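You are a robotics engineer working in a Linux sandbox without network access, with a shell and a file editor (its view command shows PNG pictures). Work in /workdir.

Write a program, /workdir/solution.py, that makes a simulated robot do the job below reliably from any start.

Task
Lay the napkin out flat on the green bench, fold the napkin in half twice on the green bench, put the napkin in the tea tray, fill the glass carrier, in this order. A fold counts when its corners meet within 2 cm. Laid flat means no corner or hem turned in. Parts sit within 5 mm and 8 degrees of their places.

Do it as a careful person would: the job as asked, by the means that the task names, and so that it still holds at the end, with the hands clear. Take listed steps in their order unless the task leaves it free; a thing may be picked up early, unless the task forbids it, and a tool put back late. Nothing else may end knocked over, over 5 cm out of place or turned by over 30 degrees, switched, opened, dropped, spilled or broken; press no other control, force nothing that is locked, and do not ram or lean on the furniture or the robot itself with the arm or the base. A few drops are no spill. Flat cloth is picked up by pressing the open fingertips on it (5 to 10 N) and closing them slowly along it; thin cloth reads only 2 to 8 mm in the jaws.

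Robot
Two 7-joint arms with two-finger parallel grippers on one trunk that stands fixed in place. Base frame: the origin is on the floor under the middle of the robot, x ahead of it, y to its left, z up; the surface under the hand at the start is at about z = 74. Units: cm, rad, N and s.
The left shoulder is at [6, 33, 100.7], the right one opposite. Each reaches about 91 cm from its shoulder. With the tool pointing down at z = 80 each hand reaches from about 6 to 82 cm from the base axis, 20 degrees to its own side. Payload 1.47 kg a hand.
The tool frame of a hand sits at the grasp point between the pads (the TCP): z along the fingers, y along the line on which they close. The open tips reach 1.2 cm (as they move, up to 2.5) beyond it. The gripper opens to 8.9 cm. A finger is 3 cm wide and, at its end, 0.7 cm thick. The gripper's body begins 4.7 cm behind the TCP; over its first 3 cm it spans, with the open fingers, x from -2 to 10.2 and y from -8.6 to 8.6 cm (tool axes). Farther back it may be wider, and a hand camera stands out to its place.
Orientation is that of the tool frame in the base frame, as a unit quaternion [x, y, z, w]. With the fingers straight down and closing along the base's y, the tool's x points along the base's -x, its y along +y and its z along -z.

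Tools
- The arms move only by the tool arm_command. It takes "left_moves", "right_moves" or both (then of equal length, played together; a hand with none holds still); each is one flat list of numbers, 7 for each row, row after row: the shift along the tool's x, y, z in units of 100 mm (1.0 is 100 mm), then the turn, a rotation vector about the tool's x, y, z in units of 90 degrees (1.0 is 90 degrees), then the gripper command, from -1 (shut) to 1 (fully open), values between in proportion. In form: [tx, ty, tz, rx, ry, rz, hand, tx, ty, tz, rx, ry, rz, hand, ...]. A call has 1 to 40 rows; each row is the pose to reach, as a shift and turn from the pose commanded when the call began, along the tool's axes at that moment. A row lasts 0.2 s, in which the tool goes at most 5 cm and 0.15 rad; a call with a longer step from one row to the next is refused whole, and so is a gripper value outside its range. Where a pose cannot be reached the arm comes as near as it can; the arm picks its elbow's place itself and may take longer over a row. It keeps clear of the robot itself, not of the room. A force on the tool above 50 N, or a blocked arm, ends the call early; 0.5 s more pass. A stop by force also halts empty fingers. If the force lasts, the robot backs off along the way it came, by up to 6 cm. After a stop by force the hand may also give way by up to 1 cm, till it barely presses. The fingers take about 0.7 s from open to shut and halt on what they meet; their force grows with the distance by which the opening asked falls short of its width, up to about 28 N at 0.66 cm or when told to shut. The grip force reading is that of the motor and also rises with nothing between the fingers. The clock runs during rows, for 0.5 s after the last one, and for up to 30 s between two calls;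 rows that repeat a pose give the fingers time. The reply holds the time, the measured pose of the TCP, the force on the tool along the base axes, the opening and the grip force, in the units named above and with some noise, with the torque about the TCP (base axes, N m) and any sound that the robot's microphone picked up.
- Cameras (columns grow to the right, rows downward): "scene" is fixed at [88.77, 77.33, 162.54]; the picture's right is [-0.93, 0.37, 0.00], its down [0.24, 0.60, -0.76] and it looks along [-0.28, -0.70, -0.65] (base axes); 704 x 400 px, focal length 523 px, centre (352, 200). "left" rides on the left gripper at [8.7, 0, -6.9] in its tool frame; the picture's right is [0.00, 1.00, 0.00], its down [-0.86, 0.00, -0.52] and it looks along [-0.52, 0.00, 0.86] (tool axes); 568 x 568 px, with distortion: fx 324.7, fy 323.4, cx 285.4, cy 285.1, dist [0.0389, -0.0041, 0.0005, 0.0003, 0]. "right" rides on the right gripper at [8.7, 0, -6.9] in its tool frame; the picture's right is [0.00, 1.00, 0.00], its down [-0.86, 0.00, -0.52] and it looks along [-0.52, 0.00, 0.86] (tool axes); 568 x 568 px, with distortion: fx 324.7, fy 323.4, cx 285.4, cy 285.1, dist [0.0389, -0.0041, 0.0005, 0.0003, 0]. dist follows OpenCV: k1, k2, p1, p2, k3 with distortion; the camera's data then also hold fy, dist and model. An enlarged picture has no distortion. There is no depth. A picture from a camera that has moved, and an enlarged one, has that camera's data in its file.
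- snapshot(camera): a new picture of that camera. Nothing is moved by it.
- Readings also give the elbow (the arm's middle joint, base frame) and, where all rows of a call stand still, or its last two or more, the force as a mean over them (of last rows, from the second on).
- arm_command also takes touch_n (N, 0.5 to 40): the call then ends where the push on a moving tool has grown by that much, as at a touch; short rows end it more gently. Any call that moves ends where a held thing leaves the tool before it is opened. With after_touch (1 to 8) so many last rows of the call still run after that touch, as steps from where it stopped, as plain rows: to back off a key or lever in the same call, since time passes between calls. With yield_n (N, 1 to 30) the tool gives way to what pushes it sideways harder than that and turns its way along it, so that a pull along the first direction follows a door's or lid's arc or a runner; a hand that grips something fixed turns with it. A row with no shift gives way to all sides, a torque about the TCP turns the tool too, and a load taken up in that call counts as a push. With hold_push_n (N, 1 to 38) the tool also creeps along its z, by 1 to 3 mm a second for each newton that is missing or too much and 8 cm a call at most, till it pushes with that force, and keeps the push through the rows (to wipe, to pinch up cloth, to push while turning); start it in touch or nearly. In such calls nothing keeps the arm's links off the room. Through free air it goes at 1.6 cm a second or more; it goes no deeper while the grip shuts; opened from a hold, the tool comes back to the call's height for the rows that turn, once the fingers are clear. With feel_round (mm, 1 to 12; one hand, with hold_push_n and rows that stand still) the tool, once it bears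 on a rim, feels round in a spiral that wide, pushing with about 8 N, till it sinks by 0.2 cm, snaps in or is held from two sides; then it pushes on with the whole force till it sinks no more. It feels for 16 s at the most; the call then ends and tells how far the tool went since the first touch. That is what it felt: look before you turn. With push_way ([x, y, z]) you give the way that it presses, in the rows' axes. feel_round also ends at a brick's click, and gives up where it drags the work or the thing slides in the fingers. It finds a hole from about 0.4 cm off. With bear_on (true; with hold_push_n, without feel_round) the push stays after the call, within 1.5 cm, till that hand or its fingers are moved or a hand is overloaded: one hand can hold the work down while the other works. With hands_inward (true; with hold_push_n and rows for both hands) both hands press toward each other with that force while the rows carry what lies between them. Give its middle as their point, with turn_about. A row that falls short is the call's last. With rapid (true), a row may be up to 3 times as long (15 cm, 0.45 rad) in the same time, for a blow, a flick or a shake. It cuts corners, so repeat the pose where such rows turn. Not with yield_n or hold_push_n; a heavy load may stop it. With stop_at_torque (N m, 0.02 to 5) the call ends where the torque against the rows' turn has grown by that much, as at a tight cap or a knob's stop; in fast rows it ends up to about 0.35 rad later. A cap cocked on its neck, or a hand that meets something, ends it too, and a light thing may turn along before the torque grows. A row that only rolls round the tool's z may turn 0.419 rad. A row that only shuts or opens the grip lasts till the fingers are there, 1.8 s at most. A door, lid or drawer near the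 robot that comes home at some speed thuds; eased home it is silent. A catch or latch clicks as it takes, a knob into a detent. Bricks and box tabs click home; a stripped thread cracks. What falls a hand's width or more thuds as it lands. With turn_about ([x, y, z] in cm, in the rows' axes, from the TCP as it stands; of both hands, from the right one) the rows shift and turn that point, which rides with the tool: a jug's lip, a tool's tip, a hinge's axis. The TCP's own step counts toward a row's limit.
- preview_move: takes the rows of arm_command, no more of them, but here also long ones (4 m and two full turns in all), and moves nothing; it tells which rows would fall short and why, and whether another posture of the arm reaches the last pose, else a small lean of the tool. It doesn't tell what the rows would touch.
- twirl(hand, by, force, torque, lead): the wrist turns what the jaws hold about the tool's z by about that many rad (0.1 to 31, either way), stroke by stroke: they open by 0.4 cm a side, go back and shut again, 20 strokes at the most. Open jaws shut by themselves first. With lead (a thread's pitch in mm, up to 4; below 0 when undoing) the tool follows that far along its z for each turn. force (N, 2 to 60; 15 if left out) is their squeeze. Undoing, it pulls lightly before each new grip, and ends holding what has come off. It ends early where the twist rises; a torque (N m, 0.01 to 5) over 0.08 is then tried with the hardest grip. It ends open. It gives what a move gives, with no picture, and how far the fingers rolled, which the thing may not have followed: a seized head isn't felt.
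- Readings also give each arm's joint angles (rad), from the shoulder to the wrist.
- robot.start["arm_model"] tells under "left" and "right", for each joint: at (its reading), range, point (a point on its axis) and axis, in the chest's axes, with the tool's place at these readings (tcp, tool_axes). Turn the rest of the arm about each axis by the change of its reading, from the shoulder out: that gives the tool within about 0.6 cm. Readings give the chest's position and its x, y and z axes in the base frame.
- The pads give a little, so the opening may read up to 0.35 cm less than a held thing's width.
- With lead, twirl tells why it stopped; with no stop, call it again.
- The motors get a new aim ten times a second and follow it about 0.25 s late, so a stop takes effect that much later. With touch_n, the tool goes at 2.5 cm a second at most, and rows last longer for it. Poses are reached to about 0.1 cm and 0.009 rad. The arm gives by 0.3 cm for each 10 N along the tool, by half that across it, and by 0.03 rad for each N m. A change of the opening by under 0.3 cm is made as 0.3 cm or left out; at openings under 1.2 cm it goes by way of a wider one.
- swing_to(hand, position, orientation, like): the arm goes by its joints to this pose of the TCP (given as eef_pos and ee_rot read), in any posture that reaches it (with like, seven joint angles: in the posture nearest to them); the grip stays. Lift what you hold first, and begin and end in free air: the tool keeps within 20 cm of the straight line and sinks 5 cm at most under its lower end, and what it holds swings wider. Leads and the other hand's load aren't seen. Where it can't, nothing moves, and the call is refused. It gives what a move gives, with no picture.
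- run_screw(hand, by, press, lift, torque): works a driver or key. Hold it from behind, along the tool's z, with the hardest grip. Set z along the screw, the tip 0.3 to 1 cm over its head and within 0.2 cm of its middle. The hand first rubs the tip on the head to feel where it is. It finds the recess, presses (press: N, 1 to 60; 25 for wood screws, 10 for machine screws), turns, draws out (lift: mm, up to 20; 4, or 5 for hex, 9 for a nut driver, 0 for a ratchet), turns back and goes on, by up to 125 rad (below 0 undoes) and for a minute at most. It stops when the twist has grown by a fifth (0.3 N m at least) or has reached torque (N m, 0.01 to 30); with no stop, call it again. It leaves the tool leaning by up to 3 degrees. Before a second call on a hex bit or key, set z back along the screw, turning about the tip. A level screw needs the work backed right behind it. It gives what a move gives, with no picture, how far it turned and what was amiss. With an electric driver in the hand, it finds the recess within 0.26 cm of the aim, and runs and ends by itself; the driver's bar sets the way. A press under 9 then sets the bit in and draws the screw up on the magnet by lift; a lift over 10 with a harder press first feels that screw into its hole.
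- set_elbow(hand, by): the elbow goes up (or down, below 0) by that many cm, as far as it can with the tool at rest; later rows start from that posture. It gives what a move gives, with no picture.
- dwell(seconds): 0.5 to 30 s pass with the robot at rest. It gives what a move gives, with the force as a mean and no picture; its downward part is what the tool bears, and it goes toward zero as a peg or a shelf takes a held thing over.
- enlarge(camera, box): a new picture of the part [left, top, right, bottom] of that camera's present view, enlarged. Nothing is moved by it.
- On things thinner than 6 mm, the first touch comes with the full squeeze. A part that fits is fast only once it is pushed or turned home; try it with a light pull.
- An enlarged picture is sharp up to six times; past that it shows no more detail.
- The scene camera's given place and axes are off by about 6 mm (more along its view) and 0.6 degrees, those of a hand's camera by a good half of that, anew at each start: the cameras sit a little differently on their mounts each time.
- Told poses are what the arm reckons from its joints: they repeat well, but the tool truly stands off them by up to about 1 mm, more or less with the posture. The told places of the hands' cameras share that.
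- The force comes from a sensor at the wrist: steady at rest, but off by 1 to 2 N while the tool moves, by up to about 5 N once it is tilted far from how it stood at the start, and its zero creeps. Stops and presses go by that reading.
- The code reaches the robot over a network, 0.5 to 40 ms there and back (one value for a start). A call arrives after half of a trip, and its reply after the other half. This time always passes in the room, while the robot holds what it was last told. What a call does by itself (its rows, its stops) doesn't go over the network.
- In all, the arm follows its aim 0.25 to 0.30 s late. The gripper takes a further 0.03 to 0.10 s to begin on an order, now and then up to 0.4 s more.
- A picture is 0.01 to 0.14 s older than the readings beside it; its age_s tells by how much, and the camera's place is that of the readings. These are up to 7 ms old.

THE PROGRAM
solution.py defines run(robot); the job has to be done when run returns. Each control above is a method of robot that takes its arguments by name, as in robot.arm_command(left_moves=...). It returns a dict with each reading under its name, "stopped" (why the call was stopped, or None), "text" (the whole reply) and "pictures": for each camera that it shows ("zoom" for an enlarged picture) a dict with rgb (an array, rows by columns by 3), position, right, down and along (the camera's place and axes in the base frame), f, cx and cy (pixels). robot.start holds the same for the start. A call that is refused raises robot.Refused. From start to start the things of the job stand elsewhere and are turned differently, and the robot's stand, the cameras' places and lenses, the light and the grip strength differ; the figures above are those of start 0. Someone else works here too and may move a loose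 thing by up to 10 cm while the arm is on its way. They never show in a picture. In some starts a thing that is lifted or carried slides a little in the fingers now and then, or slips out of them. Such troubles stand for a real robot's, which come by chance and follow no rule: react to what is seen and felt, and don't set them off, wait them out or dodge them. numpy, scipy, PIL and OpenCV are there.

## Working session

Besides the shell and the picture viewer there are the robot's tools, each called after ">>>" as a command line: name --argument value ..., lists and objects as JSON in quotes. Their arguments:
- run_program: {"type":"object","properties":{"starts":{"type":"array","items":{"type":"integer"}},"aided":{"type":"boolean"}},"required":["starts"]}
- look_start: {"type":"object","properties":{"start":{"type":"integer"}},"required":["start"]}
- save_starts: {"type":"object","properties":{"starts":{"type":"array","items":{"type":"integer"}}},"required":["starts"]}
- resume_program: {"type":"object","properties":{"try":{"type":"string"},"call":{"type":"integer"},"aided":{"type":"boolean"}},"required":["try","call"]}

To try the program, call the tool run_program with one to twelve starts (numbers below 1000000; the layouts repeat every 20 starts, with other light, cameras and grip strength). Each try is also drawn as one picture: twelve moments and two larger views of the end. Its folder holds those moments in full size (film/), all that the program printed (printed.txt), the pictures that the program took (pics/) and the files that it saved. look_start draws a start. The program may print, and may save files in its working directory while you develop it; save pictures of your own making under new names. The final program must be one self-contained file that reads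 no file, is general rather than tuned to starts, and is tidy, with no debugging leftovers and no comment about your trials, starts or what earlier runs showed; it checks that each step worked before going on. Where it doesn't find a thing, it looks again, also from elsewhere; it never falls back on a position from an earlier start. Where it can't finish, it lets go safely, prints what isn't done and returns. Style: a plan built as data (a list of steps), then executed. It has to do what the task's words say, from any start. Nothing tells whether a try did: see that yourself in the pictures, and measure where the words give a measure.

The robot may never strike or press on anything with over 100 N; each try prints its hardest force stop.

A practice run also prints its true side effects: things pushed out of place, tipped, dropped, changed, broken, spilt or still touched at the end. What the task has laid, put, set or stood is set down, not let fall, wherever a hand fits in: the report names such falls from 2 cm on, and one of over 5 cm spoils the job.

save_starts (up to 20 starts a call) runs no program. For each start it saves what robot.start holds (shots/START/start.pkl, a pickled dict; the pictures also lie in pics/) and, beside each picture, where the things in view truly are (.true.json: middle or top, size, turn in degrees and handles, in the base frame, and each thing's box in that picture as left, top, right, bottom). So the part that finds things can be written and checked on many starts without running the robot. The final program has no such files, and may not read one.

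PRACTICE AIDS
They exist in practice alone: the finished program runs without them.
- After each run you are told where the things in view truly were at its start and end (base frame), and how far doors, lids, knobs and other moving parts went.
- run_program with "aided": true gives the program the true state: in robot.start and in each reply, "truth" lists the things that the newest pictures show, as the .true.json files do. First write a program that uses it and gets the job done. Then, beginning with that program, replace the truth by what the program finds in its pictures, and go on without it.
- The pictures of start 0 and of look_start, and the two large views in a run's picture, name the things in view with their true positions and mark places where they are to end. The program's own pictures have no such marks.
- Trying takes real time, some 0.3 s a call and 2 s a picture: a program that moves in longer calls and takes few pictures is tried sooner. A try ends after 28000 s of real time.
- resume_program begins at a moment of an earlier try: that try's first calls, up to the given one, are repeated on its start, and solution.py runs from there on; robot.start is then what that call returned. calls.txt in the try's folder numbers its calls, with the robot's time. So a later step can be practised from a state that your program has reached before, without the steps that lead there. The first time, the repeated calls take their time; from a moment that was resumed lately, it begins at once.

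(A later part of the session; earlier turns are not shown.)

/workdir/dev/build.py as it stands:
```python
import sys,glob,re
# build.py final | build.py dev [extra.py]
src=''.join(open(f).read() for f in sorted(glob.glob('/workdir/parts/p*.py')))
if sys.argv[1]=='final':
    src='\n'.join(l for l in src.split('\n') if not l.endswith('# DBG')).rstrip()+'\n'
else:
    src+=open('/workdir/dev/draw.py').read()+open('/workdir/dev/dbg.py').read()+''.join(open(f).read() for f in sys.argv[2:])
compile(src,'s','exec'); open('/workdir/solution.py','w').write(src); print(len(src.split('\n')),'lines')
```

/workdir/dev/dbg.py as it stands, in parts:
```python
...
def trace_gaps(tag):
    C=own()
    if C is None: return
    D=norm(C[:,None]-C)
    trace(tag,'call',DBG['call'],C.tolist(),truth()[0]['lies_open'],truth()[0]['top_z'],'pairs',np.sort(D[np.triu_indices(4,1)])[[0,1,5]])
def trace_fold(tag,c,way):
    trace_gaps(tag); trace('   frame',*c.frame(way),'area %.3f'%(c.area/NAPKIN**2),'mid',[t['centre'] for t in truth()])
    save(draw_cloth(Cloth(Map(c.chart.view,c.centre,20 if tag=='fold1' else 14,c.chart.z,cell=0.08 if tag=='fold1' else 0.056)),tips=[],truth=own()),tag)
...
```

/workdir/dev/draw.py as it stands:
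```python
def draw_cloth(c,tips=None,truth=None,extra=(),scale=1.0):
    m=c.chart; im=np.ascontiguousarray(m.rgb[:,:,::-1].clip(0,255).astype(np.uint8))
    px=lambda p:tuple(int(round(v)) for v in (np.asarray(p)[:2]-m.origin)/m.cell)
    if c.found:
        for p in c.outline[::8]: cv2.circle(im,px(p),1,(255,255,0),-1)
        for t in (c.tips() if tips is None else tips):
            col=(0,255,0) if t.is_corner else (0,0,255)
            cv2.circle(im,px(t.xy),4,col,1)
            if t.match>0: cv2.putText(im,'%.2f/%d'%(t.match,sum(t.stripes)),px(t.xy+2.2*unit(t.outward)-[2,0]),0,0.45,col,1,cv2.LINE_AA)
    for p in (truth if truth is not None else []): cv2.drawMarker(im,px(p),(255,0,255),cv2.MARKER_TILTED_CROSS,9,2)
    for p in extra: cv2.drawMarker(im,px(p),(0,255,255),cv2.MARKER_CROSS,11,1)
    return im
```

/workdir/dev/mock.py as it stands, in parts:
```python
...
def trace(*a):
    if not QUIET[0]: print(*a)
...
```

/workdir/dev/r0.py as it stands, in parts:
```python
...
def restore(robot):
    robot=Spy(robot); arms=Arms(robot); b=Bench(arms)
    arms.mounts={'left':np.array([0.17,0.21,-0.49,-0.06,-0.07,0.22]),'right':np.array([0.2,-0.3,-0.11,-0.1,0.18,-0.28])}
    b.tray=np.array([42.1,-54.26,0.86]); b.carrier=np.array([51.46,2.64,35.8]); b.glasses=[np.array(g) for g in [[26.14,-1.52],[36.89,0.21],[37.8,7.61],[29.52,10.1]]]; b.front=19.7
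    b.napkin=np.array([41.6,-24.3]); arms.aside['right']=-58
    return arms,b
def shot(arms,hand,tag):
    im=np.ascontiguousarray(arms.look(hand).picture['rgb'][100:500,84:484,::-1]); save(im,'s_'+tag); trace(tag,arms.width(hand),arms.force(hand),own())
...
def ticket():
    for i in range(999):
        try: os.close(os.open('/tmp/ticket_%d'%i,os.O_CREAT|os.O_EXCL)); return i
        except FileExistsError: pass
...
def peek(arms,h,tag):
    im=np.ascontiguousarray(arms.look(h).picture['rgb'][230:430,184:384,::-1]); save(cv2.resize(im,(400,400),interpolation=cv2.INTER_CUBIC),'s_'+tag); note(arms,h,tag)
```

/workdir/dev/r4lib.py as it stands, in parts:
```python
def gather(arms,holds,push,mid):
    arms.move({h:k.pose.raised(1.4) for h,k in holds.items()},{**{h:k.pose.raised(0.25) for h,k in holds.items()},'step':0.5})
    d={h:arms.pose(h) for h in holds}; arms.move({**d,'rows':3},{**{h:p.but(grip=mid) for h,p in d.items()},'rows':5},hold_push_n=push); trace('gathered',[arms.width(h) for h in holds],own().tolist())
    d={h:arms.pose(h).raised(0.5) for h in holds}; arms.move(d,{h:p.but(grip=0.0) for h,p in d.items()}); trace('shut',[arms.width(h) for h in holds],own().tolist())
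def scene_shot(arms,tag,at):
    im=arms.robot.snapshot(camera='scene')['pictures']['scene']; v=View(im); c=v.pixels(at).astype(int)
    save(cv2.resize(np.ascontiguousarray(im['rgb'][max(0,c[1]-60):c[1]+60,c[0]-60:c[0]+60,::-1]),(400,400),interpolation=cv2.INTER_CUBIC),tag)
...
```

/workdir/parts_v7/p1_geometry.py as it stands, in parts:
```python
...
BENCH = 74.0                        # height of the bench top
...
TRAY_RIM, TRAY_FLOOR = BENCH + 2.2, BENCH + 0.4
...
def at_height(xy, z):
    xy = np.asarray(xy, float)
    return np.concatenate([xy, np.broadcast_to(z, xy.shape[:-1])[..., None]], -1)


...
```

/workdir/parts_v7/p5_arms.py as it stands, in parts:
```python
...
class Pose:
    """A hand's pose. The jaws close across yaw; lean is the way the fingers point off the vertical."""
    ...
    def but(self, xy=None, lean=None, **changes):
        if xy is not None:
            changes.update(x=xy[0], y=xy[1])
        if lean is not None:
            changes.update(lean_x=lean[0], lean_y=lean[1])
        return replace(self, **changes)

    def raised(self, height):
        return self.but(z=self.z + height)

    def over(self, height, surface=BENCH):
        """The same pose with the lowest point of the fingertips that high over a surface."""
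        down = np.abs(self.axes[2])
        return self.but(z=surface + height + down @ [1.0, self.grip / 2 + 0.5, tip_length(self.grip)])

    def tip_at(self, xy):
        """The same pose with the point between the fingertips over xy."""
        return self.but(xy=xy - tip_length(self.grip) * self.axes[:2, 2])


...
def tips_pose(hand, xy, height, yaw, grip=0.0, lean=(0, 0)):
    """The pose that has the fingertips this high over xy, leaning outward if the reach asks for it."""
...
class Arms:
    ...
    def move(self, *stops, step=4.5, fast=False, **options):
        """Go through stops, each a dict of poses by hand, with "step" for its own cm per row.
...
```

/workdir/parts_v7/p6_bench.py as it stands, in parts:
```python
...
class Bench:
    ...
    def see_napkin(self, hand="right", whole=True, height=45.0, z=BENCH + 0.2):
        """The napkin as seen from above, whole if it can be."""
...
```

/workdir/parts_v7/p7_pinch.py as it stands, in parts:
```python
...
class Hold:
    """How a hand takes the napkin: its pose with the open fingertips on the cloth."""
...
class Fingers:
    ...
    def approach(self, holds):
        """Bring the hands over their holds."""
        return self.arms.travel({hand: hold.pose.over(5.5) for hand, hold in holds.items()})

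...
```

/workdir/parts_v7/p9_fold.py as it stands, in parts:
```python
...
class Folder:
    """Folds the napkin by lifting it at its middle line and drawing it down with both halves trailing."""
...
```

```bash
cd /workdir; cat parts/p2_view.py parts/p3_cloth.py; cat dev/dbg.py dev/r0.py dev/r4lib.py dev/r4.py
```

```text
# ---------------------------------------------------------------- pictures
class View:
    """A picture and its camera; mount is the camera's error (shift in cm, turn in degrees)."""

    def __init__(self, picture, mount=np.zeros(6)):
        self.picture = picture
        told = np.array([picture["right"], picture["down"], picture["along"]], float)
        self.place = np.array(picture["position"], float) + mount[:3] @ told
        self.axes = Rotation.from_rotvec(mount[3:], degrees=True).as_matrix() @ told

    def pixels(self, points):
        """Where points of the room show in the picture (column, row)."""
        picture = self.picture
        local = (points - self.place) @ self.axes.T
        depth = np.maximum(local[..., 2], 0.1)
        x, y = local[..., 0] / depth, local[..., 1] / depth
        if picture.get("dist") is not None:
            k1, k2, p1, p2, k3 = picture["dist"]
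            r2 = np.minimum(x * x + y * y, 3.0)
            gain = 1 + r2 * (k1 + r2 * (k2 + r2 * k3))
            x, y = (x * gain + 2 * p1 * x * y + p2 * (r2 + 2 * x * x),
                    y * gain + p1 * (r2 + 2 * y * y) + 2 * p2 * x * y)
        return np.stack([x * picture["f"] + picture["cx"],
                         y * picture.get("fy", picture["f"]) + picture["cy"]], -1)


class Map:
    """A view redrawn as seen from straight above, true to scale at one height."""

    def __init__(self, view, centre, half, z=BENCH, cell=0.1):
        self.view, self.z, self.cell = view, z, cell
        self.origin = np.asarray(centre, float) - half
        steps = np.arange(0, 2 * half, cell)
        self.grid = self.origin + np.stack(np.meshgrid(steps, steps), -1)
        pixels = view.pixels(at_height(self.grid, z)).astype(np.float32)
        rgb = view.picture["rgb"].astype(np.float32)
        self.seen = ((pixels > 1) & (pixels < np.array(rgb.shape[1::-1]) - 2)).all(-1)
        rgb = cv2.remap(cv2.GaussianBlur(rgb, (0, 0), 0.6), pixels[..., 0], pixels[..., 1],
                        cv2.INTER_LINEAR, borderMode=cv2.BORDER_REPLICATE)
        self.rgb = rgb  # DBG
        logs = np.log(rgb + 4)
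        red, blue = logs[..., 0] - logs[..., 1], logs[..., 2] - logs[..., 1]
        green = self.seen & (0.65 * red + 0.35 * blue < -0.04) & (blue < 0.12) & (rgb[..., 1] > 50)
        if green.mean() < 0.01:
            green = np.ones_like(green)
        # Colours are taken relative to the bench, which cancels the light and the colour cast.
        self.red, self.blue = red - np.median(red[green]), blue - np.median(blue[green])
        self.pale = 0.65 * self.red + 0.35 * self.blue      # the same in sun and in shade
        self.light = logs[..., 1] - np.median(logs[..., 1][green])

    def sample(self, image, xy):
        index = np.moveaxis((np.asarray(xy) - self.origin) / self.cell, -1, 0)[::-1]
        return ndimage.map_coordinates(image, index, np.float32, order=1, mode="nearest")

    def lifted(self, xy, z):
        """Where points at height z show in this map, and by what factor they are enlarged."""
        eye = self.view.place
        scale = (eye[2] - self.z) / (eye[2] - z)
        return eye[:2] + (xy - eye[:2]) * scale, scale

    def blur(self, image, size):
        return cv2.GaussianBlur(image.astype(np.float32), (0, 0), size / self.cell)

    def distance(self, mask):
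        """Distance of every cell from the mask."""
        return cv2.distanceTransform((~mask).astype(np.uint8), cv2.DIST_L2, 5) * self.cell

    def outline(self, mask):
        """The outer edge of a mask, anticlockwise, with a point every millimetre."""
        contours, _ = cv2.findContours(mask.astype(np.uint8), cv2.RETR_EXTERNAL,
                                       cv2.CHAIN_APPROX_NONE)
        contour = max(contours, key=cv2.contourArea)
        if cv2.contourArea(contour, oriented=True) < 0:
            contour = contour[::-1]
        points = ndimage.gaussian_filter1d(contour[:, 0] * self.cell, 1.2, axis=0, mode="wrap")
        points = np.vstack([points, points[:1]]) + self.origin
        length = np.r_[0, np.cumsum(norm(np.diff(points, axis=0)))]
        even = np.arange(0, length[-1], 0.1)
        return np.stack([np.interp(even, length, column) for column in points.T], -1)


def largest_patch(mask, weight):
    """The connected part of the mask that holds the most weight, with its holes filled."""
    labels, count = ndimage.label(mask)
    if count == 0:
        return mask
    sums = ndimage.sum(weight, labels, np.arange(1, count + 1))
    return ndimage.binary_fill_holes(labels == 1 + np.argmax(sums))


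# ---------------------------------------------------------------- the napkin in a picture
@dataclass(eq=False)
class Tip:
    """A place on the napkin's outline where a hand could pinch it."""
    xy: np.ndarray
    hems: tuple             # headings of the outline from there, the anticlockwise one first
    cramped: tuple = (0, 0)  # for each hem, how far the outline strays from it where a pinch would be
    match: float = 0.0      # how well the checks there fit a corner of the napkin
    stripes: tuple = (0, 0)  # for each hem of that corner, 1 if it carries a stripe
    missing: float = None   # at a spread napkin's corner, how far the cloth stays short of it

    @property
    def is_corner(self):
        return self.match > 0.78

    @property
    def doubt(self):
        """0 for a clean corner of the napkin, more for one that is rumpled or turned in."""
        return min(4.0, 15 * max(0.0, 0.93 - self.match)) + 2 * max(0.0, (self.missing or 0.0) - 0.5)

    @property
    def opening(self):
        return (self.hems[1] - self.hems[0]) % 360

    @property
    def outward(self):
        return self.hems[0] + self.opening / 2 + 180


@dataclass
class Weave:
    """Tells where the points of a spread layer of the napkin lie."""
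    fit: RBFInterpolator
    middle: np.ndarray
    rows: tuple             # how many stripes there are each way
    crossings: int          # how many of their crossings were found

    def at(self, points):
        """The places of points, given in cm along the stripes from the middle, ahead and to the left."""
        return self.fit(self.middle + np.reshape(points, (-1, 2))).reshape(np.shape(points))


class Cloth:
    """The napkin as one map shows it: its mask, outline and tips."""

    def __init__(self, chart, front=0.0):
        self.chart = chart
        warm = (chart.blur(chart.pale, 0.08) > 0.065) & (chart.blur(chart.red - chart.blue, 0.08) > 0.04)
        red = chart.blur(chart.red, 0.15)
        dots = (red > 0.34) & (red - chart.blur(red, 1.0) > 0.08) & (chart.light > -1.2) & chart.seen
        mask = warm & (chart.light > -1.1) & chart.seen & (chart.grid[..., 0] > front)
        mask = ndimage.binary_opening(mask & (chart.distance(dots) < 4.0), iterations=2)
        self.mask = largest_patch(mask, dots)
        self.area = self.mask.sum() * chart.cell ** 2
        self.found = self.area > 25 and dots[self.mask].mean() > 0.02
        if self.found:
            self.centre = chart.grid[self.mask].mean(0)
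            self.outline = chart.outline(self.mask)
            fingers = (chart.light < -0.9) & (chart.blur(chart.blue - chart.red, 0.2) < 0.25)
            hidden = np.pad(~chart.seen[1:-1, 1:-1], 1, constant_values=True)
            hidden |= ndimage.binary_opening(fingers & ~self.mask, iterations=round(0.6 / chart.cell))
            self.whole = chart.distance(hidden)[self.mask].min() > 0.4

    def tips(self):
        """The pointed places of the outline."""
        line = self.outline
        ahead, behind = np.roll(line, -16, 0) - line, np.roll(line, 16, 0) - line
        angle = (heading(behind) - heading(ahead)) % 360
        sharpest = angle == ndimage.minimum_filter1d(angle, 21, mode="wrap")
        return [self.tip(index) for index in np.flatnonzero(sharpest & (angle < 140))]

    def edges(self):
        """Places all along the outline."""
        return [self.plain_tip(index) for index in range(0, len(self.outline), 30)]

    def corners(self):
        """Where the hems of a spread-out napkin meet or would meet, anticlockwise from near left."""
        line, tips, corners = self.outline, self.tips(), []
        box = cv2.boxPoints(cv2.minAreaRect(line.astype(np.float32)))
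        for way in sorted(heading(box - box.mean(0)), key=lambda way: (way - 90) % 360):
            index = (line @ unit(way)).argmax()
            arms = [line[(index + side * np.arange(45, 125)) % len(line)] for side in (1, -1)]
            ways = np.array([arm[40:].mean(0) - arm[:40].mean(0) for arm in arms])
            point = crossing(arms[0].mean(0), ways[0], arms[1].mean(0), ways[1])
            tip = min(tips, key=lambda tip: norm(tip.xy - point) - 2 * tip.match, default=None)
            missing = max(0.0, (point - line[index]) @ unit(way))
            if tip is None or (not tip.is_corner and missing > 1.0) or norm(tip.xy - point) > 3:
                tip = self.plain_tip(norm(line - point).argmin())
            if tip.match < 0.85 and missing < 1.6:
                tip = replace(tip, xy=point, cramped=(0, 0))
            hems = tip.hems if tip.match > 0.9 else tuple(heading(ways))
            corners.append(replace(tip, hems=hems, missing=missing))
        return corners

    @cached_property
    def weave(self):
        """The checks of the top layer, followed outward from the middle; None if they are not regular."""
        red = self.chart.blur(self.chart.red, 0.3)
        peaks = self.mask & (red == ndimage.maximum_filter(red, round(2.2 / self.chart.cell))) & (red > 0.3)
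        dots = cKDTree(self.chart.grid[peaks])
        if dots.n < 16:
            return None
        steps = CHECK * np.mgrid[-6:7, -6:7].reshape(2, -1).T
        places = dots.data[dots.query(self.centre)[1]] + steps @ unit(self.frame(0)[1] + np.array([0, 90]))
        for ring in (1, 2, 3, 4, 5, 6, 6, 6):
            gap, index = dots.query(places)
            near = (gap < 1.1) & (np.abs(steps).max(1) < (ring + 0.5) * CHECK)
            if near.sum() < 7:
                return None
            fit = RBFInterpolator(steps[near], dots.data[index[near]], smoothing=5)
            places = fit(steps)
        low, high = steps[near].min(0), steps[near].max(0)
        middles = square((low + high) / 2, 0, (CHECK - STRIPE) / 2)     # one of two opposite hems is striped
        return Weave(fit, middles[norm(fit(middles) - self.centre).argmin()],
                     tuple(np.rint((high - low) / CHECK + 1)), near.sum())

    def frame(self, way):
        """The middle, the turn (near to way) and the two sizes of the napkin, taken as a rectangle."""
        turn = way + wrap(cv2.minAreaRect(self.outline.astype(np.float32))[2] - way, 90)
        axes = unit(turn + np.array([0, 90]))
        low, high = np.percentile(self.outline @ axes.T, (9, 91), axis=0)
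        return (low + high) / 2 @ axes, turn, high - low

    def stray(self):
        """How far corners and hems lie from where the weave of a spread-out napkin puts them."""
        weave = self.weave if self.area > 0.95 * NAPKIN ** 2 else None
        if weave is None or weave.rows != (10, 10) or weave.crossings < 95:
            return np.inf
        corners = square(0, 0, NAPKIN / 2)
        stray = cKDTree(self.outline).query(weave.at(np.linspace(corners, np.roll(corners, 1, 0), 30)))[0]
        trace("   weave", weave.crossings, "area", self.area / NAPKIN ** 2, "corners", stray[0], "hems", stray[3:-3].max(0))  # DBG
        return stray.max()

    def plain_tip(self, index):
        """The tip at an outline point, with the ways that the outline takes from there."""
        line = self.outline
        arms = [line[(index + way * np.arange(4, 64)) % len(line)] - line[index] for way in (1, -1)]
        hems = [heading(arm[20:40].mean(0) - arm[:15].mean(0)) for arm in arms]
        return Tip(line[index], tuple(hems), tuple(np.abs(arm @ unit(hem + 90)).mean()
                                                    for arm, hem in zip(arms, hems)))

    def tip(self, index):
        """Fit the checks beside an outline point to each kind of corner that the napkin has."""
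        line = self.outline
        arms = [line[(index + way * np.arange(4, 24)) % len(line)] for way in (1, -1)]
        ways = np.array([arm[10:].mean(0) - arm[:10].mean(0) for arm in arms])
        ways /= norm(ways)[:, None]
        tip = self.plain_tip(index)
        if not 45 < (heading(ways[1]) - heading(ways[0])) % 360 < 130:
            return tip
        point = crossing(arms[0].mean(0), ways[0], arms[1].mean(0), ways[1])
        if norm(point - tip.xy) < 0.6:
            tip.xy = point
        steps = np.arange(0.2, 3.9, 0.2)
        u, v = (axis.ravel() for axis in np.meshgrid(steps, steps))
        u, v = u[u + v < 6.0], v[u + v < 6.0]
        sides = [np.array([scale * unit(heading(way) + turn) for scale in (0.78, 0.9, 1.0, 1.08)
                           for turn in (-8, 0, 8)]) for way in ways]
        points = (tip.xy + u[:, None] * sides[0][:, None, None]
                  + v[:, None] * sides[1][None, :, None]).reshape(-1, len(u), 2)
        tone = np.interp(self.chart.sample(self.chart.red, points), (0.15, 0.31, 0.6), (0, 1, 2))
        tone -= tone.mean(1, keepdims=True)
        for first, second in itertools.product((0, 1), repeat=2):
            pattern = stripe_share(u, first) + stripe_share(v, second)
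            pattern -= pattern.mean()
            match = (tone @ pattern / (norm(tone) * norm(pattern) + 1e-9)).max()
            if match > tip.match:
                tip.match, tip.stripes = match, (second, first)
        return tip


def stripe_share(distance, hem_is_striped):
    """1 on a stripe and 0 between stripes, at a distance from a hem."""
    middle = STRIPE / 2 if hem_is_striped else CHECK - STRIPE / 2
    return np.clip((STRIPE / 2 - np.abs(wrap(distance - middle, CHECK))) / 0.3 + 0.5, 0, 1)


import time as _time, pickle as _pickle
np.set_printoptions(precision=2,suppress=True,linewidth=220)
_T0=_time.time(); DBG={'n':0,'robot':None,'truth':None,'t':0,'call':0}
def trace(*a):
    import re
    line=' '.join(['%.0f'%DBG['t']]+[str(v) for v in a])
    line=re.sub(r'np.float\d+\(([^)]*)\)',r'\1',line).replace('array(','').replace('])',']').replace("'",'')
    line=re.sub(r'(\d\.\d\d)\d+',r'\1',re.sub(r' +',' ',line)).replace('[ ','[').replace(' ,',',').replace(' ]',']')
    with open('log.txt','a') as f: print(line,file=f)
def truth(name='napkin'):
    return [t for t in DBG['truth'] or [] if t['name']==name]
def own():
    t=truth(); return np.array(t[0]['own_corners']) if t else None
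def trace_move(arms,goal):
    r=arms.reading; DBG['t']=r['time_s']
    odd=[l[:200] for l in r['text'].split('\n') if 'short' in l or 'sound' in l]
    with open('moves.txt','a') as f:
        print(DBG['call'],'%.1f'%r['time_s'],'real %.0f'%(_time.time()-_T0),*[f"{h[0]} {arms.pose(h).numbers[:6].round(1)} w{arms.width(h)} F{r[h+'_wrist_force']} J{np.degrees(r[h+'_joint angles']).round().astype(int)}" for h in goal],r['stopped'] or '',*odd,file=f)
    if odd or r['stopped']: trace('   !!',(r['stopped'] or '')[:90],*odd,*[g.numbers for g in goal.values()])
def trace_truth(tag):
    t=truth()
    if t: trace(tag,'call',DBG['call'],'truth',t[0]['own_corners'],t[0]['lies_open'],t[0]['top_z'])
def save(im,tag):
    DBG['n']+=1; cv2.putText(im,'%d %s t%.0f c%d'%(DBG['n'],tag,DBG['t'],DBG['call']),(4,im.shape[0]-6),0,0.5,(255,255,255),1,cv2.LINE_AA); cv2.imwrite('d%02d_%s.jpg'%(DBG['n'],tag),im)
def trace_cloth(c,tag='top',extra=()):
    save(draw_cloth(c,truth=own(),extra=extra),tag)
    if tag=='top': trace_truth('   seen area %.0f whole %s'%(c.area,c.found and c.whole))
class Spy:
    def __init__(s,robot): s._r=robot; s.Refused=robot.Refused; s.start=robot.start; DBG['truth']=robot.start.get('truth'); DBG['t']=robot.start.get('time_s',0)
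    def __getattr__(s,k):
        def call(**kw):
            DBG['call']+=1
            o=getattr(s._r,k)(**kw)
            if o.get('truth'):
                names={t['name'] for t in o['truth']}
                for t in o['truth']:
                    old=[u for u in DBG.setdefault('seen',[]) if u['name']==t['name']]
                    if t['name']!='napkin' and 'centre' in t and not any(norm(np.subtract(u['centre'],t['centre']))<0.7 for u in old):
                        if len(old)>=(4 if 'glass' == t['name'][-5:] else 1) and t['centre'][2]<81: trace('   MOVED',t['name'],t['centre'],t.get('tilt'),'call',DBG['call'])
                        DBG['seen'].append(t)
                DBG['truth']=o['truth']+[t for t in DBG['truth'] or [] if t['name'] not in names]
            return o
        return call
def trace_gaps(tag):
    C=own()
    if C is None: return
    D=norm(C[:,None]-C)
    trace(tag,'call',DBG['call'],C.tolist(),truth()[0]['lies_open'],truth()[0]['top_z'],'pairs',np.sort(D[np.triu_indices(4,1)])[[0,1,5]])
def trace_fold(tag,c,way):
    trace_gaps(tag); trace('   frame',*c.frame(way),'area %.3f'%(c.area/NAPKIN**2),'mid',[t['centre'] for t in truth()])
    save(draw_cloth(Cloth(Map(c.chart.view,c.centre,20 if tag=='fold1' else 14,c.chart.z,cell=0.08 if tag=='fold1' else 0.056)),tips=[],truth=own()),tag)
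def dump_state(s,c):
    b=s.bench
    _pickle.dump(dict(picture={**c.chart.view.picture,'rgb':None,'jpg':cv2.imencode('.png',c.chart.view.picture['rgb'])[1]},mounts=s.arms.mounts,reading={k:v for k,v in s.arms.reading.items() if k!='pictures'},grip=s.arms.grip,
        bench=(b.napkin,b.tray,b.carrier,b.glasses,b.front),held={h:(k.pose.numbers,vars(k.tip),k.way) for h,k in s.held.items()},more=(s.failed,s.used,s.repeats,s.flings)),open('state%02d.pkl'%DBG['n'],'wb'))
EXP=dict(tries=40,until=1e9,flings=2,open1=4.8,open2=6.0,push2=9,inset=0.0)
def restore(robot):
    robot=Spy(robot); arms=Arms(robot); b=Bench(arms)
    arms.mounts={'left':np.array([0.17,0.21,-0.49,-0.06,-0.07,0.22]),'right':np.array([0.2,-0.3,-0.11,-0.1,0.18,-0.28])}
    b.tray=np.array([42.1,-54.26,0.86]); b.carrier=np.array([51.46,2.64,35.8]); b.glasses=[np.array(g) for g in [[26.14,-1.52],[36.89,0.21],[37.8,7.61],[29.52,10.1]]]; b.front=19.7
    b.napkin=np.array([41.6,-24.3]); arms.aside['right']=-58
    return arms,b
def shot(arms,hand,tag):
    im=np.ascontiguousarray(arms.look(hand).picture['rgb'][100:500,84:484,::-1]); save(im,'s_'+tag); trace(tag,arms.width(hand),arms.force(hand),own())
import os
def ticket():
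    for i in range(999):
        try: os.close(os.open('/tmp/ticket_%d'%i,os.O_CREAT|os.O_EXCL)); return i
        except FileExistsError: pass
def note(arms,h,tag): trace(tag,arms.width(h),arms.force(h)[2],round(arms.pose(h).z,2),own().tolist())
def peek(arms,h,tag):
    im=np.ascontiguousarray(arms.look(h).picture['rgb'][230:430,184:384,::-1]); save(cv2.resize(im,(400,400),interpolation=cv2.INTER_CUBIC),'s_'+tag); note(arms,h,tag)
def gather(arms,holds,push,mid):
    arms.move({h:k.pose.raised(1.4) for h,k in holds.items()},{**{h:k.pose.raised(0.25) for h,k in holds.items()},'step':0.5})
    d={h:arms.pose(h) for h in holds}; arms.move({**d,'rows':3},{**{h:p.but(grip=mid) for h,p in d.items()},'rows':5},hold_push_n=push); trace('gathered',[arms.width(h) for h in holds],own().tolist())
    d={h:arms.pose(h).raised(0.5) for h in holds}; arms.move(d,{h:p.but(grip=0.0) for h,p in d.items()}); trace('shut',[arms.width(h) for h in holds],own().tolist())
def scene_shot(arms,tag,at):
    im=arms.robot.snapshot(camera='scene')['pictures']['scene']; v=View(im); c=v.pixels(at).astype(int)
    save(cv2.resize(np.ascontiguousarray(im['rgb'][max(0,c[1]-60):c[1]+60,c[0]-60:c[0]+60,::-1]),(400,400),interpolation=cv2.INTER_CUBIC),tag)
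def lay_over(arms,holds,way,surface):
    u=unit(way); P={h:arms.pose(h) for h in holds}
    op={h:p.but(grip=3.0).over(0.35,surface).tip_at(p.tip[:2]) for h,p in P.items()}
    pl={h:k.pose.grip/2 for h,k in holds.items()}
    up={h:p.but(xy=p.xy+0.5*u,z=p.z+0.6*pl[h]) for h,p in op.items()}
    fw={h:p.but(xy=p.xy+(1.5+0.6*pl[h])*u,z=p.z+0.45*pl[h]) for h,p in op.items()}
    dn={h:p.but(xy=p.xy+(1.5+0.7*pl[h])*u,z=p.z+0.1) for h,p in op.items()}
    arms.move({**op,'rows':3},{**up,'step':1.0},{**fw,'step':1.0},{**dn,'step':0.7}); trace('pressed',[arms.force(h) for h in holds],own().tolist())
    arms.move({h:p.raised(6) for h,p in dn.items()})
def gather(arms,holds,push,mid):
    arms.move({h:k.pose.raised(1.4) for h,k in holds.items()},{**{h:k.pose.raised(0.25) for h,k in holds.items()},'step':0.5})
    d={h:arms.pose(h) for h in holds}; arms.move({**d,'rows':3},{**{h:p.but(grip=mid) for h,p in d.items()},'rows':5},hold_push_n=push); trace('gathered',[arms.width(h) for h in holds],own().tolist())
    d={h:arms.pose(h).raised(0.5) for h in holds}; arms.move(d,{h:p.but(grip=0.0) for h,p in d.items()}); trace('shut',[arms.width(h) for h in holds],own().tolist())
def scene_shot(arms,tag,at):
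    im=arms.robot.snapshot(camera='scene')['pictures']['scene']; v=View(im); c=v.pixels(at).astype(int)
    save(cv2.resize(np.ascontiguousarray(im['rgb'][max(0,c[1]-60):c[1]+60,c[0]-60:c[0]+60,::-1]),(400,400),interpolation=cv2.INTER_CUBIC),tag)
def lay_over(arms,holds,way,surface):
    u=unit(way); P={h:arms.pose(h) for h in holds}
    op={h:p.but(grip=3.0).over(0.35,surface).tip_at(p.tip[:2]) for h,p in P.items()}
    pl={h:k.pose.grip/2 for h,k in holds.items()}
    up={h:p.but(xy=p.xy+0.5*u,z=p.z+0.6*pl[h]) for h,p in op.items()}
    fw={h:p.but(xy=p.xy+(1.5+0.6*pl[h])*u,z=p.z+0.45*pl[h]) for h,p in op.items()}
    dn={h:p.but(xy=p.xy+(1.5+0.7*pl[h])*u,z=p.z+0.1) for h,p in op.items()}
    arms.move({**op,'rows':3},{**up,'step':1.0},{**fw,'step':1.0},{**dn,'step':0.7}); trace('pressed',[arms.force(h) for h in holds],own().tolist())
    arms.move({h:p.raised(6) for h,p in dn.items()})
def run(robot):
    arms,b=restore(robot); F=Folder(arms,b); f=F.fingers; k=ticket()
    op,push,mid=((8.9,10,1.6),(7.0,12,1.6))[k%2]; trace('VARIANT',op,push,mid)
    holds={'left':f.pressing('left',np.array([33.2+2.6,-24.4]),0,op,[28],0.0),'right':f.pressing('right',np.array([49.8-0.8,-24.4]),180,op,[0],0.0)}
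    f.approach(holds); gather(arms,holds,push,mid)
    way=270; end=np.array([42.4,-32.0]); hang=(NAPKIN-op)/2
    P=lambda rest,height,lean=0:F.drape_poses(holds,end-rest*unit(way),way,height,lean)
    trace([(p.numbers) for p in P(0,0.6).values()],gap_between(P(0,0.6)),gap_between(P(RUN,hang+3)))
    arms.move(P(7.6,hang+3),P(RUN,hang+3),step=3.5); arms.reading=arms.robot.dwell(seconds=1.0); trace_gaps('hung'); shot(arms,'right','hung')
    arms.move(P(RUN-1,hang+1.2),P(12,hang-2.3),P(0,0.6),step=2.0); trace_gaps('landed'); shot(arms,'right','landed')
    lay_over(arms,holds,way,BENCH); b.napkin=end+(0,5)
    trace_fold("fold2", b.see_napkin(height=30, z=BENCH + 0.6), way)
```

View /workdir/start0/pics/000_scene.png

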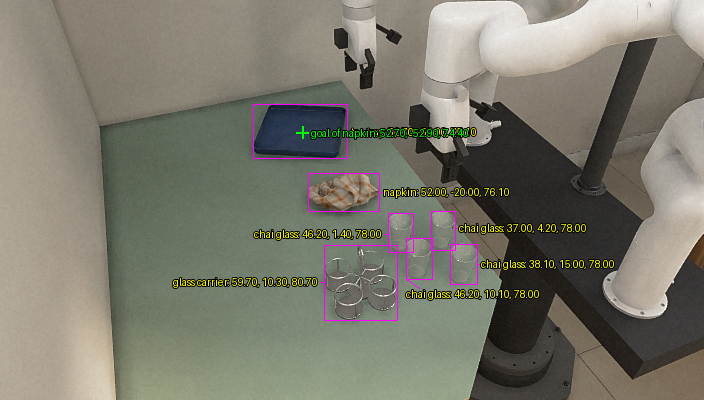

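```bash
cd /workdir; ls; ls shots/0 shots/0/pics; cat shots/0/pics/000_scene.true.json | head -c 3000; echo; ls runs/037_start69; cat runs/037_start69/log.txt; cat dev/ed.py dev/mm.py
```

```text
dev
parts
parts_v1
parts_v3
parts_v4
parts_v5
parts_v6
parts_v7
pics
runs
shots
solution.py
start0
viz
shots/0:
pics
start.pkl

shots/0/pics:
000_left.json
000_left.png
000_left.true.json
000_right.json
000_right.png
000_right.true.json
000_scene.json
000_scene.png
000_scene.true.json
{"time_s": 0.0, "things": [{"name": "napkin", "centre": [52.0, -20.0, 76.1], "corners": [[42.8, -17.8, 75.0], [42.5, -25.2, 74.6], [60.3, -23.7, 74.8], [58.7, -15.9, 78.0]], "top_z": 81.2, "own_corners": [[53.4, -18.5, 74.1], [42.5, -25.2, 74.6], [46.4, -17.5, 75.2], [53.2, -22.6, 78.9]], "lies_open": 0.17, "box": [308, 173, 379, 211]}, {"name": "green bench", "top": [69.8, -19.8, 74.0], "size": [119.0, 79.0], "yaw": -90.0}, {"name": "tea tray", "top": [52.7, -52.9, 74.4], "size": [24.4, 24.4], "yaw": -117.0}, {"name": "glass carrier", "centre": [59.7, 10.3, 80.7], "size": [13.3, 13.3, 13.3], "yaw": -94.0, "tilt": 0, "foot_top_z": [74.0, 87.3], "box": [324, 245, 397, 320]}, {"name": "chai glass", "centre": [37.0, 4.2, 78.0], "size": [5.5, 5.4, 8.0], "yaw": -87.0, "tilt": 0, "foot_top_z": [74.0, 82.0], "box": [431, 211, 455, 250]}, {"name": "chai glass", "centre": [38.1, 15.0, 78.0], "size": [5.5, 5.4, 8.0], "yaw": -108.0, "tilt": 0, "foot_top_z": [74.0, 82.0], "box": [450, 244, 477, 284]}, {"name": "chai glass", "centre": [46.2, 1.4, 78.0], "size": [5.5, 5.4, 8.0], "yaw": -57.0, "tilt": 0, "foot_top_z": [74.0, 82.0], "box": [388, 213, 413, 252]}, {"name": "chai glass", "centre": [46.2, 10.1, 78.0], "size": [5.5, 5.4, 8.0], "yaw": -86.0, "tilt": 0, "foot_top_z": [74.0, 82.0], "box": [406, 238, 432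, 279]}, {"name": "tea tray", "centre": [52.7, -52.9, 75.1], "size": [25.0, 25.0, 2.2], "yaw": -117.0, "tilt": 0, "foot_top_z": [74.0, 76.2], "box": [253, 104, 347, 158]}]}
calls.txt
d01_s_hung.jpg
d02_s_landed.jpg
d03_top.jpg
d04_fold2.jpg
film
film.png
log.txt
moves.txt
pics
printed.txt
solution.py
174 VARIANT 8.9 10 1.6
196 gathered [1.56, 1.41] [[50.4, -37.1, 74.9], [50.7, -36.0, 74.6], [49.7, -11.8, 74.1], [49.7, -11.8, 74.1]]
202 shut [0.36, 0.39] [[49.0, -37.4, 74.9], [49.3, -36.4, 74.6], [49.3, -11.9, 74.1], [49.2, -11.8, 74.1]]
202 [[34.75, -32., 77.32, 0., 28., 0., 0.], [48.85, -32., 77.15, 180., 0., 0., 0.]] 4.53 6.03
205 hung call 6 [[47.5, -9.8, 75.4], [48.2, -9.7, 76.7], [48.8, -8.3, 76.8], [49.3, -8.7, 76.4]] 0.07 92.9 pairs [0.75 1.48 2.43]
205 hung 0.39 [-1. 0.1 0.2] [[47.5 -9.9 75.4]
 [48.2 -9.7 76.7]
 [48.8 -8.3 76.8]
 [49.3 -8.7 76.4]]
210 landed call 8 [[47.1, -18.7, 74.1], [48.0, -20.6, 74.1], [48.6, -19.6, 74.1], [48.5, -19.3, 74.1]] 0.22 79.0 pairs [0.32 1.17 2.1]
210 landed 0.45 [-0.3 -0.1 1.5] [[47.1 -18.7 74.1]
 [48. -20.6 74.1]
 [48.6 -19.6 74.1]
 [48.5 -19.3 74.1]]
213 pressed [[0.5, 0.7, 7.2], [0.3, 0., 0.1]] [[47.8, -18.7, 74.1], [48.5, -20.6, 74.1], [49.1, -19.7, 74.1], [49.0, -19.4, 74.1]]
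221 seen area 294 whole True call 16 truth [[47.8, -18.7, 74.1], [48.5, -20.6, 74.1], [49.1, -19.7, 74.1], [49.0, -19.4, 74.1]] 0.28 75.9
221 fold2 call 16 [[47.8, -18.7, 74.1], [48.5, -20.6, 74.1], [49.1, -19.7, 74.1], [49.0, -19.4, 74.1]] 0.28 75.9 pairs [0.32 1.08 2.02]
221 frame [40.66 -27.71] 270.42 [17.21 17.31] area 0.26 mid [[40.8, -27.7, 74.3]]
def sub(f,a,b):
    f='/workdir/'+f; s=open(f).read(); assert s.count(a)==1,(f,s.count(a),a); open(f,'w').write(s.replace(a,b))
def cut(f,a,b,new):
    f='/workdir/'+f; s=open(f).read(); assert s.count(a)==1,(f,s.count(a),a); i=s.index(a); j=s.index(b,i) if b else len(s); open(f,'w').write(s[:i]+new+s[j:])
import sys,glob,cv2,numpy as np
# mm.py cols width patterns...
cols,w=int(sys.argv[1]),int(sys.argv[2]); ims=[]
for p in sys.argv[3:]:
    part=[cv2.resize(cv2.imread(f),(w,w),interpolation=cv2.INTER_AREA) for f in sorted(glob.glob(p))]
    ims+=part+[np.zeros((w,w,3),np.uint8)]*(-len(part)%cols)
cv2.imwrite('/workdir/viz/a.jpg',np.vstack([np.hstack(ims[i:i+cols]) for i in range(0,len(ims),cols)]))
```

```bash
cd /workdir; cat dev/r5.py; cat runs/037_start69/calls.txt | tail -20; python3 -c "import mujoco" 
```

```text
def run(robot):
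    arms,b=restore(robot); F=Folder(arms,b); f=F.fingers; k=ticket(); h='right'
    op,inside,push,lean,off=((5.0,3.6,8,4,4.0),(5.0,3.6,8,4,7.0))[k%2]; trace('VARIANT',op,inside,push,lean,off)
    way=270; u=unit(way); edge=np.array([40.66+off,-36.3])
    pose=Pose(0,0,0,180,*(-lean*u),op).over(0).tip_at(edge+(op/2-inside)*u); hold=Hold(pose); holds={h:hold}
    f.approach(holds); gather(arms,holds,push,1.8); peek(arms,h,'shut')
    tray=b.tray[:2]+(off,0)
    at=lambda xy,height,l=0.0:{h:tips_pose(h,xy,height,180,0.0,-l*u)}
    p=arms.pose(h).tip[:2]
    arms.move(at(p+3*u,3.0,lean),at(tray[:2]-14*u,3.2,20),at(tray[:2]+1*u,3.0,20),step=2.0); trace_gaps('mid')
    arms.move(at(tray[:2]+(9.6-inside)*u,1.1,25),step=2.0); trace_gaps('landed')
    holds={h:Hold(pose.but(grip=2*inside))}
    lay_over(arms,holds,way,TRAY_FLOOR); b.napkin=b.tray[:2]
    trace_fold("tray", b.see_napkin(height=30, z=BENCH + 1.0), way)
94 171.3 s arm_command
95 172.2 s arm_command
96 173.9 s arm_command
97 173.9 s snapshot
98 177.5 s arm_command
99 178.8 s arm_command
100 196.2 s arm_command
101 201.9 s arm_command
102 205.2 s arm_command
103 206.7 s dwell
104 206.7 s snapshot
105 210.3 s arm_command
106 210.3 s snapshot
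107 213.4 s arm_command
108 215.1 s arm_command
109 216.2 s arm_command
110 218.6 s arm_command
111 219.5 s arm_command
112 220.6 s arm_command
113 220.6 s snapshot
```

View /workdir/runs/037_start69/d04_fold2.jpg

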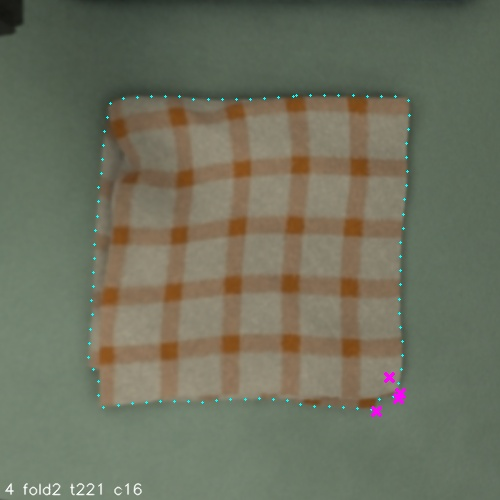

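```bash
cd /workdir; cat > dev/r7.py <<'E'
def run(robot):
    arms,b=restore(robot); F=Folder(arms,b); f=F.fingers; k=ticket(); h='right'
    yaw,op,push,off=((180,8.9,10,(1.0,0.5)),(90,8.9,10,(0.5,1.0)))[k%2]; trace('VARIANT',yaw,op,push,off)
    mid=np.array([40.66,-27.7])+off; 
    pose=Pose(0,0,0,yaw,0,0,op).over(0).tip_at(mid); holds={h:Hold(pose)}
    f.approach(holds); gather(arms,holds,push,2.0); peek(arms,h,'shut')
    at=lambda xy,height:{h:tips_pose(h,xy,height,yaw,0.0)}
    goal=b.tray[:2]+off
    arms.move(at(mid,7),step=2.0); trace_gaps('up'); shot(arms,h,'up'); scene_shot(arms,'up',at_height(mid,80))
    arms.move(at(goal,7),step=3.0); arms.move(at(goal,2.5),at(goal,0.9),step=1.0); trace_gaps('landed'); shot(arms,h,'landed')
    d=arms.pose(h).over(0.3,TRAY_FLOOR); arms.move({h:d},step=0.5); d=arms.pose(h)
    arms.move({h:d,'rows':2},{h:d.but(grip=op).over(0.2,TRAY_FLOOR),'rows':6},hold_push_n=5); trace_gaps('ironed')
    arms.move({h:arms.pose(h).raised(5)},step=2.0); b.napkin=b.tray[:2]
    trace_fold("tray", b.see_napkin(height=30, z=BENCH + 1.0), 270)
E
rm -f /tmp/ticket_*; python3 dev/build.py dev dev/r0.py dev/r4lib.py dev/r7.py
```

```text
1794 lines
```

>>> resume_program --try "037_start69" --call 113 --aided true

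```text
start 69: the program ran to its end; ended at 240 s after 17 calls; force stops 0; side effects: none; picture: runs/047_start69/film.png
truly, at the start (base frame, cm): napkin middle [42.0, -25.0, 76.1], its own corners [[43.4, -23.5, 74.1], [32.5, -30.2, 74.6], [36.4, -22.5, 75.2], [43.2, -27.6, 78.9]], 17% lying open; green bench top [59.8, -24.8, 74.0], turned -90.0 degrees; tea tray top [42.1, -54.4, 74.4], turned -89.0 degrees; glass carrier middle [51.4, 2.5, 80.7], turned -54.0 degrees; chai glass middle [25.8, -1.6, 78.0], turned -100.0 degrees; chai glass middle [29.4, 10.1, 78.0], turned -112.0 degrees; chai glass middle [36.7, 0.2, 78.0], turned -89.0 degrees; chai glass middle [37.6, 7.6, 78.0], turned -95.0 degrees; tea tray middle [42.1, -54.4, 75.1], turned -89.0 degrees
truly, at the end (base frame, cm): napkin middle [42.6, -54.0, 75.3], its own corners [[49.2, -47.9, 74.5], [49.5, -46.8, 74.5], [50.4, -47.7, 75.1], [50.6, -46.7, 75.2]], 22% lying open; green bench top [59.8, -24.8, 74.0], turned -90.0 degrees; tea tray top [42.1, -54.4, 74.4], turned -89.0 degrees; glass carrier middle [51.4, 2.5, 80.7], turned -54.0 degrees; chai glass middle [29.4, 10.1, 78.0], turned -112.0 degrees; chai glass middle [36.7, 0.2, 78.0], turned -89.0 degrees; chai glass middle [37.6, 7.6, 78.0], turned -95.0 degrees; tea tray middle [42.1, -54.4, 75.1], turned -89.0 degrees
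```

>>> resume_program --try "037_start69" --call 113 --aided true

```text
start 69: the program ran to its end; ended at 242 s after 17 calls; force stops 0; side effects: none; picture: runs/048_start69/film.png
truly, at the start (base frame, cm): napkin middle [42.0, -25.0, 76.1], its own corners [[43.4, -23.5, 74.1], [32.5, -30.2, 74.6], [36.4, -22.5, 75.2], [43.2, -27.6, 78.9]], 17% lying open; green bench top [59.8, -24.8, 74.0], turned -90.0 degrees; tea tray top [42.1, -54.4, 74.4], turned -89.0 degrees; glass carrier middle [51.4, 2.5, 80.7], turned -54.0 degrees; chai glass middle [25.8, -1.6, 78.0], turned -100.0 degrees; chai glass middle [29.4, 10.1, 78.0], turned -112.0 degrees; chai glass middle [36.7, 0.2, 78.0], turned -89.0 degrees; chai glass middle [37.6, 7.6, 78.0], turned -95.0 degrees; tea tray middle [42.1, -54.4, 75.1], turned -89.0 degrees
truly, at the end (base frame, cm): napkin middle [41.3, -51.5, 75.2], its own corners [[49.1, -41.9, 76.5], [49.1, -42.1, 75.6], [47.4, -46.0, 74.8], [45.0, -46.3, 74.6]], 26% lying open; green bench top [59.8, -24.8, 74.0], turned -90.0 degrees; tea tray top [42.1, -54.4, 74.4], turned -89.0 degrees; glass carrier middle [51.4, 2.5, 80.7], turned -54.0 degrees; chai glass middle [29.4, 10.1, 78.0], turned -112.0 degrees; chai glass middle [36.7, 0.2, 78.0], turned -89.0 degrees; chai glass middle [37.6, 7.6, 78.0], turned -95.0 degrees; tea tray middle [42.1, -54.4, 75.1], turned -89.0 degrees
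```

```bash
cd /workdir; cat runs/047*/log.txt runs/048*/log.txt; python3 dev/mm.py 6 300 'runs/047*/d*.jpg' 'runs/048*/d*.jpg'
```

```text
221 VARIANT 180 8.9 10 (1.0, 0.5)
227 gathered [1.83] [[48.2, -21.2, 74.1], [48.8, -23.0, 74.1], [49.0, -22.9, 74.4], [49.4, -22.5, 74.1]]
228 shut [0.6] [[48.9, -22.6, 74.1], [48.8, -23.1, 74.1], [49.2, -24.7, 74.9], [49.8, -24.1, 74.2]]
228 shut 0.6 7.3 77.11 [[48.9, -22.6, 74.1], [48.8, -23.1, 74.1], [49.2, -24.7, 74.9], [49.8, -24.1, 74.2]]
230 up call 6 [[48.5, -26.5, 76.2], [47.8, -26.3, 75.8], [48.7, -24.8, 79.2], [49.1, -25.6, 77.5]] 0.09 84.9 pairs [0.83 1.69 3.82]
230 up 0.39 [0.1 0.2 -0.1] [[48.5 -26.5 76.2]
 [47.8 -26.3 75.8]
 [48.7 -24.8 79.2]
 [49.1 -25.6 77.5]]
234 landed call 10 [[48.4, -50.7, 75.6], [49.6, -50.7, 74.7], [49.9, -50.4, 76.1], [49.7, -49.2, 76.0]] 0.12 79.5 pairs [1.22 1.46 2.02]
234 landed 0.39 [-0.1 0.2 6.1] [[48.4 -50.7 75.6]
 [49.6 -50.7 74.7]
 [49.9 -50.4 76.1]
 [49.7 -49.2 76.]]
237 ironed call 13 [[49.2, -48.0, 74.5], [49.5, -46.9, 74.5], [50.4, -47.8, 75.1], [50.6, -46.8, 75.2]] 0.21 78.3 pairs [1.02 1.14 1.97]
240 seen area 238 whole True call 17 truth [[49.2, -47.9, 74.5], [49.5, -46.8, 74.5], [50.4, -47.7, 75.1], [50.6, -46.7, 75.2]] 0.22 78.3
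240 tray call 17 [[49.2, -47.9, 74.5], [49.5, -46.8, 74.5], [50.4, -47.7, 75.1], [50.6, -46.7, 75.2]] 0.22 78.3 pairs [1.02 1.14 1.97]
240 frame [42.56 -53.63] 270.0 [14.42 17.] area 0.21 mid [[42.6, -54.0, 75.3]]
221 VARIANT 90 8.9 10 (0.5, 1.0)
228 gathered [1.92] [[45.8, -18.7, 74.1], [46.6, -20.6, 74.1], [47.2, -20.7, 74.4], [47.1, -19.9, 74.1]]
230 shut [1.05] [[45.1, -18.7, 74.1], [45.9, -20.5, 74.1], [46.5, -20.8, 74.2], [46.4, -20.0, 74.1]]
230 shut 1.05 1.0 76.86 [[45.1, -18.7, 74.1], [45.9, -20.5, 74.1], [46.5, -20.8, 74.2], [46.4, -20.0, 74.1]]
231 up call 6 [[44.7, -18.4, 74.1], [45.6, -19.9, 74.1], [42.8, -20.5, 76.7], [42.5, -20.0, 76.3]] 0.17 84.8 pairs [0.71 1.75 3.87]
231 up 1.05 [0.2 0.3 0.1] [[44.7 -18.4 74.1]
 [45.6 -19.9 74.1]
 [42.8 -20.5 76.7]
 [42.5 -20. 76.3]]
236 landed call 10 [[49.8, -41.6, 76.9], [49.8, -42.1, 76.2], [46.2, -47.3, 74.8], [44.1, -46.6, 74.6]] 0.26 79.1 pairs [0.86 2.22 7.92]
236 landed 1.05 [0.1 -0.6 4.] [[49.8 -41.6 76.9]
 [49.8 -42.1 76.2]
 [46.2 -47.3 74.8]
 [44.1 -46.6 74.6]]
238 ironed call 13 [[49.1, -41.9, 76.5], [49.1, -42.1, 75.6], [47.3, -46.0, 74.9], [45.0, -46.3, 74.6]] 0.26 78.1 pairs [0.92 2.34 6.31]
242 seen area 288 whole True call 17 truth [[49.1, -41.9, 76.5], [49.1, -42.1, 75.6], [47.4, -46.0, 74.8], [45.0, -46.3, 74.6]] 0.26 78.3
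242 tray call 17 [[49.1, -41.9, 76.5], [49.1, -42.1, 75.6], [47.4, -46.0, 74.8], [45.0, -46.3, 74.6]] 0.26 78.3 pairs [0.92 2.43 6.31]
242 frame [41.01 -50.52] 271.80 [17.76 16.59] area 0.25 mid [[41.3, -51.5, 75.2]]
```

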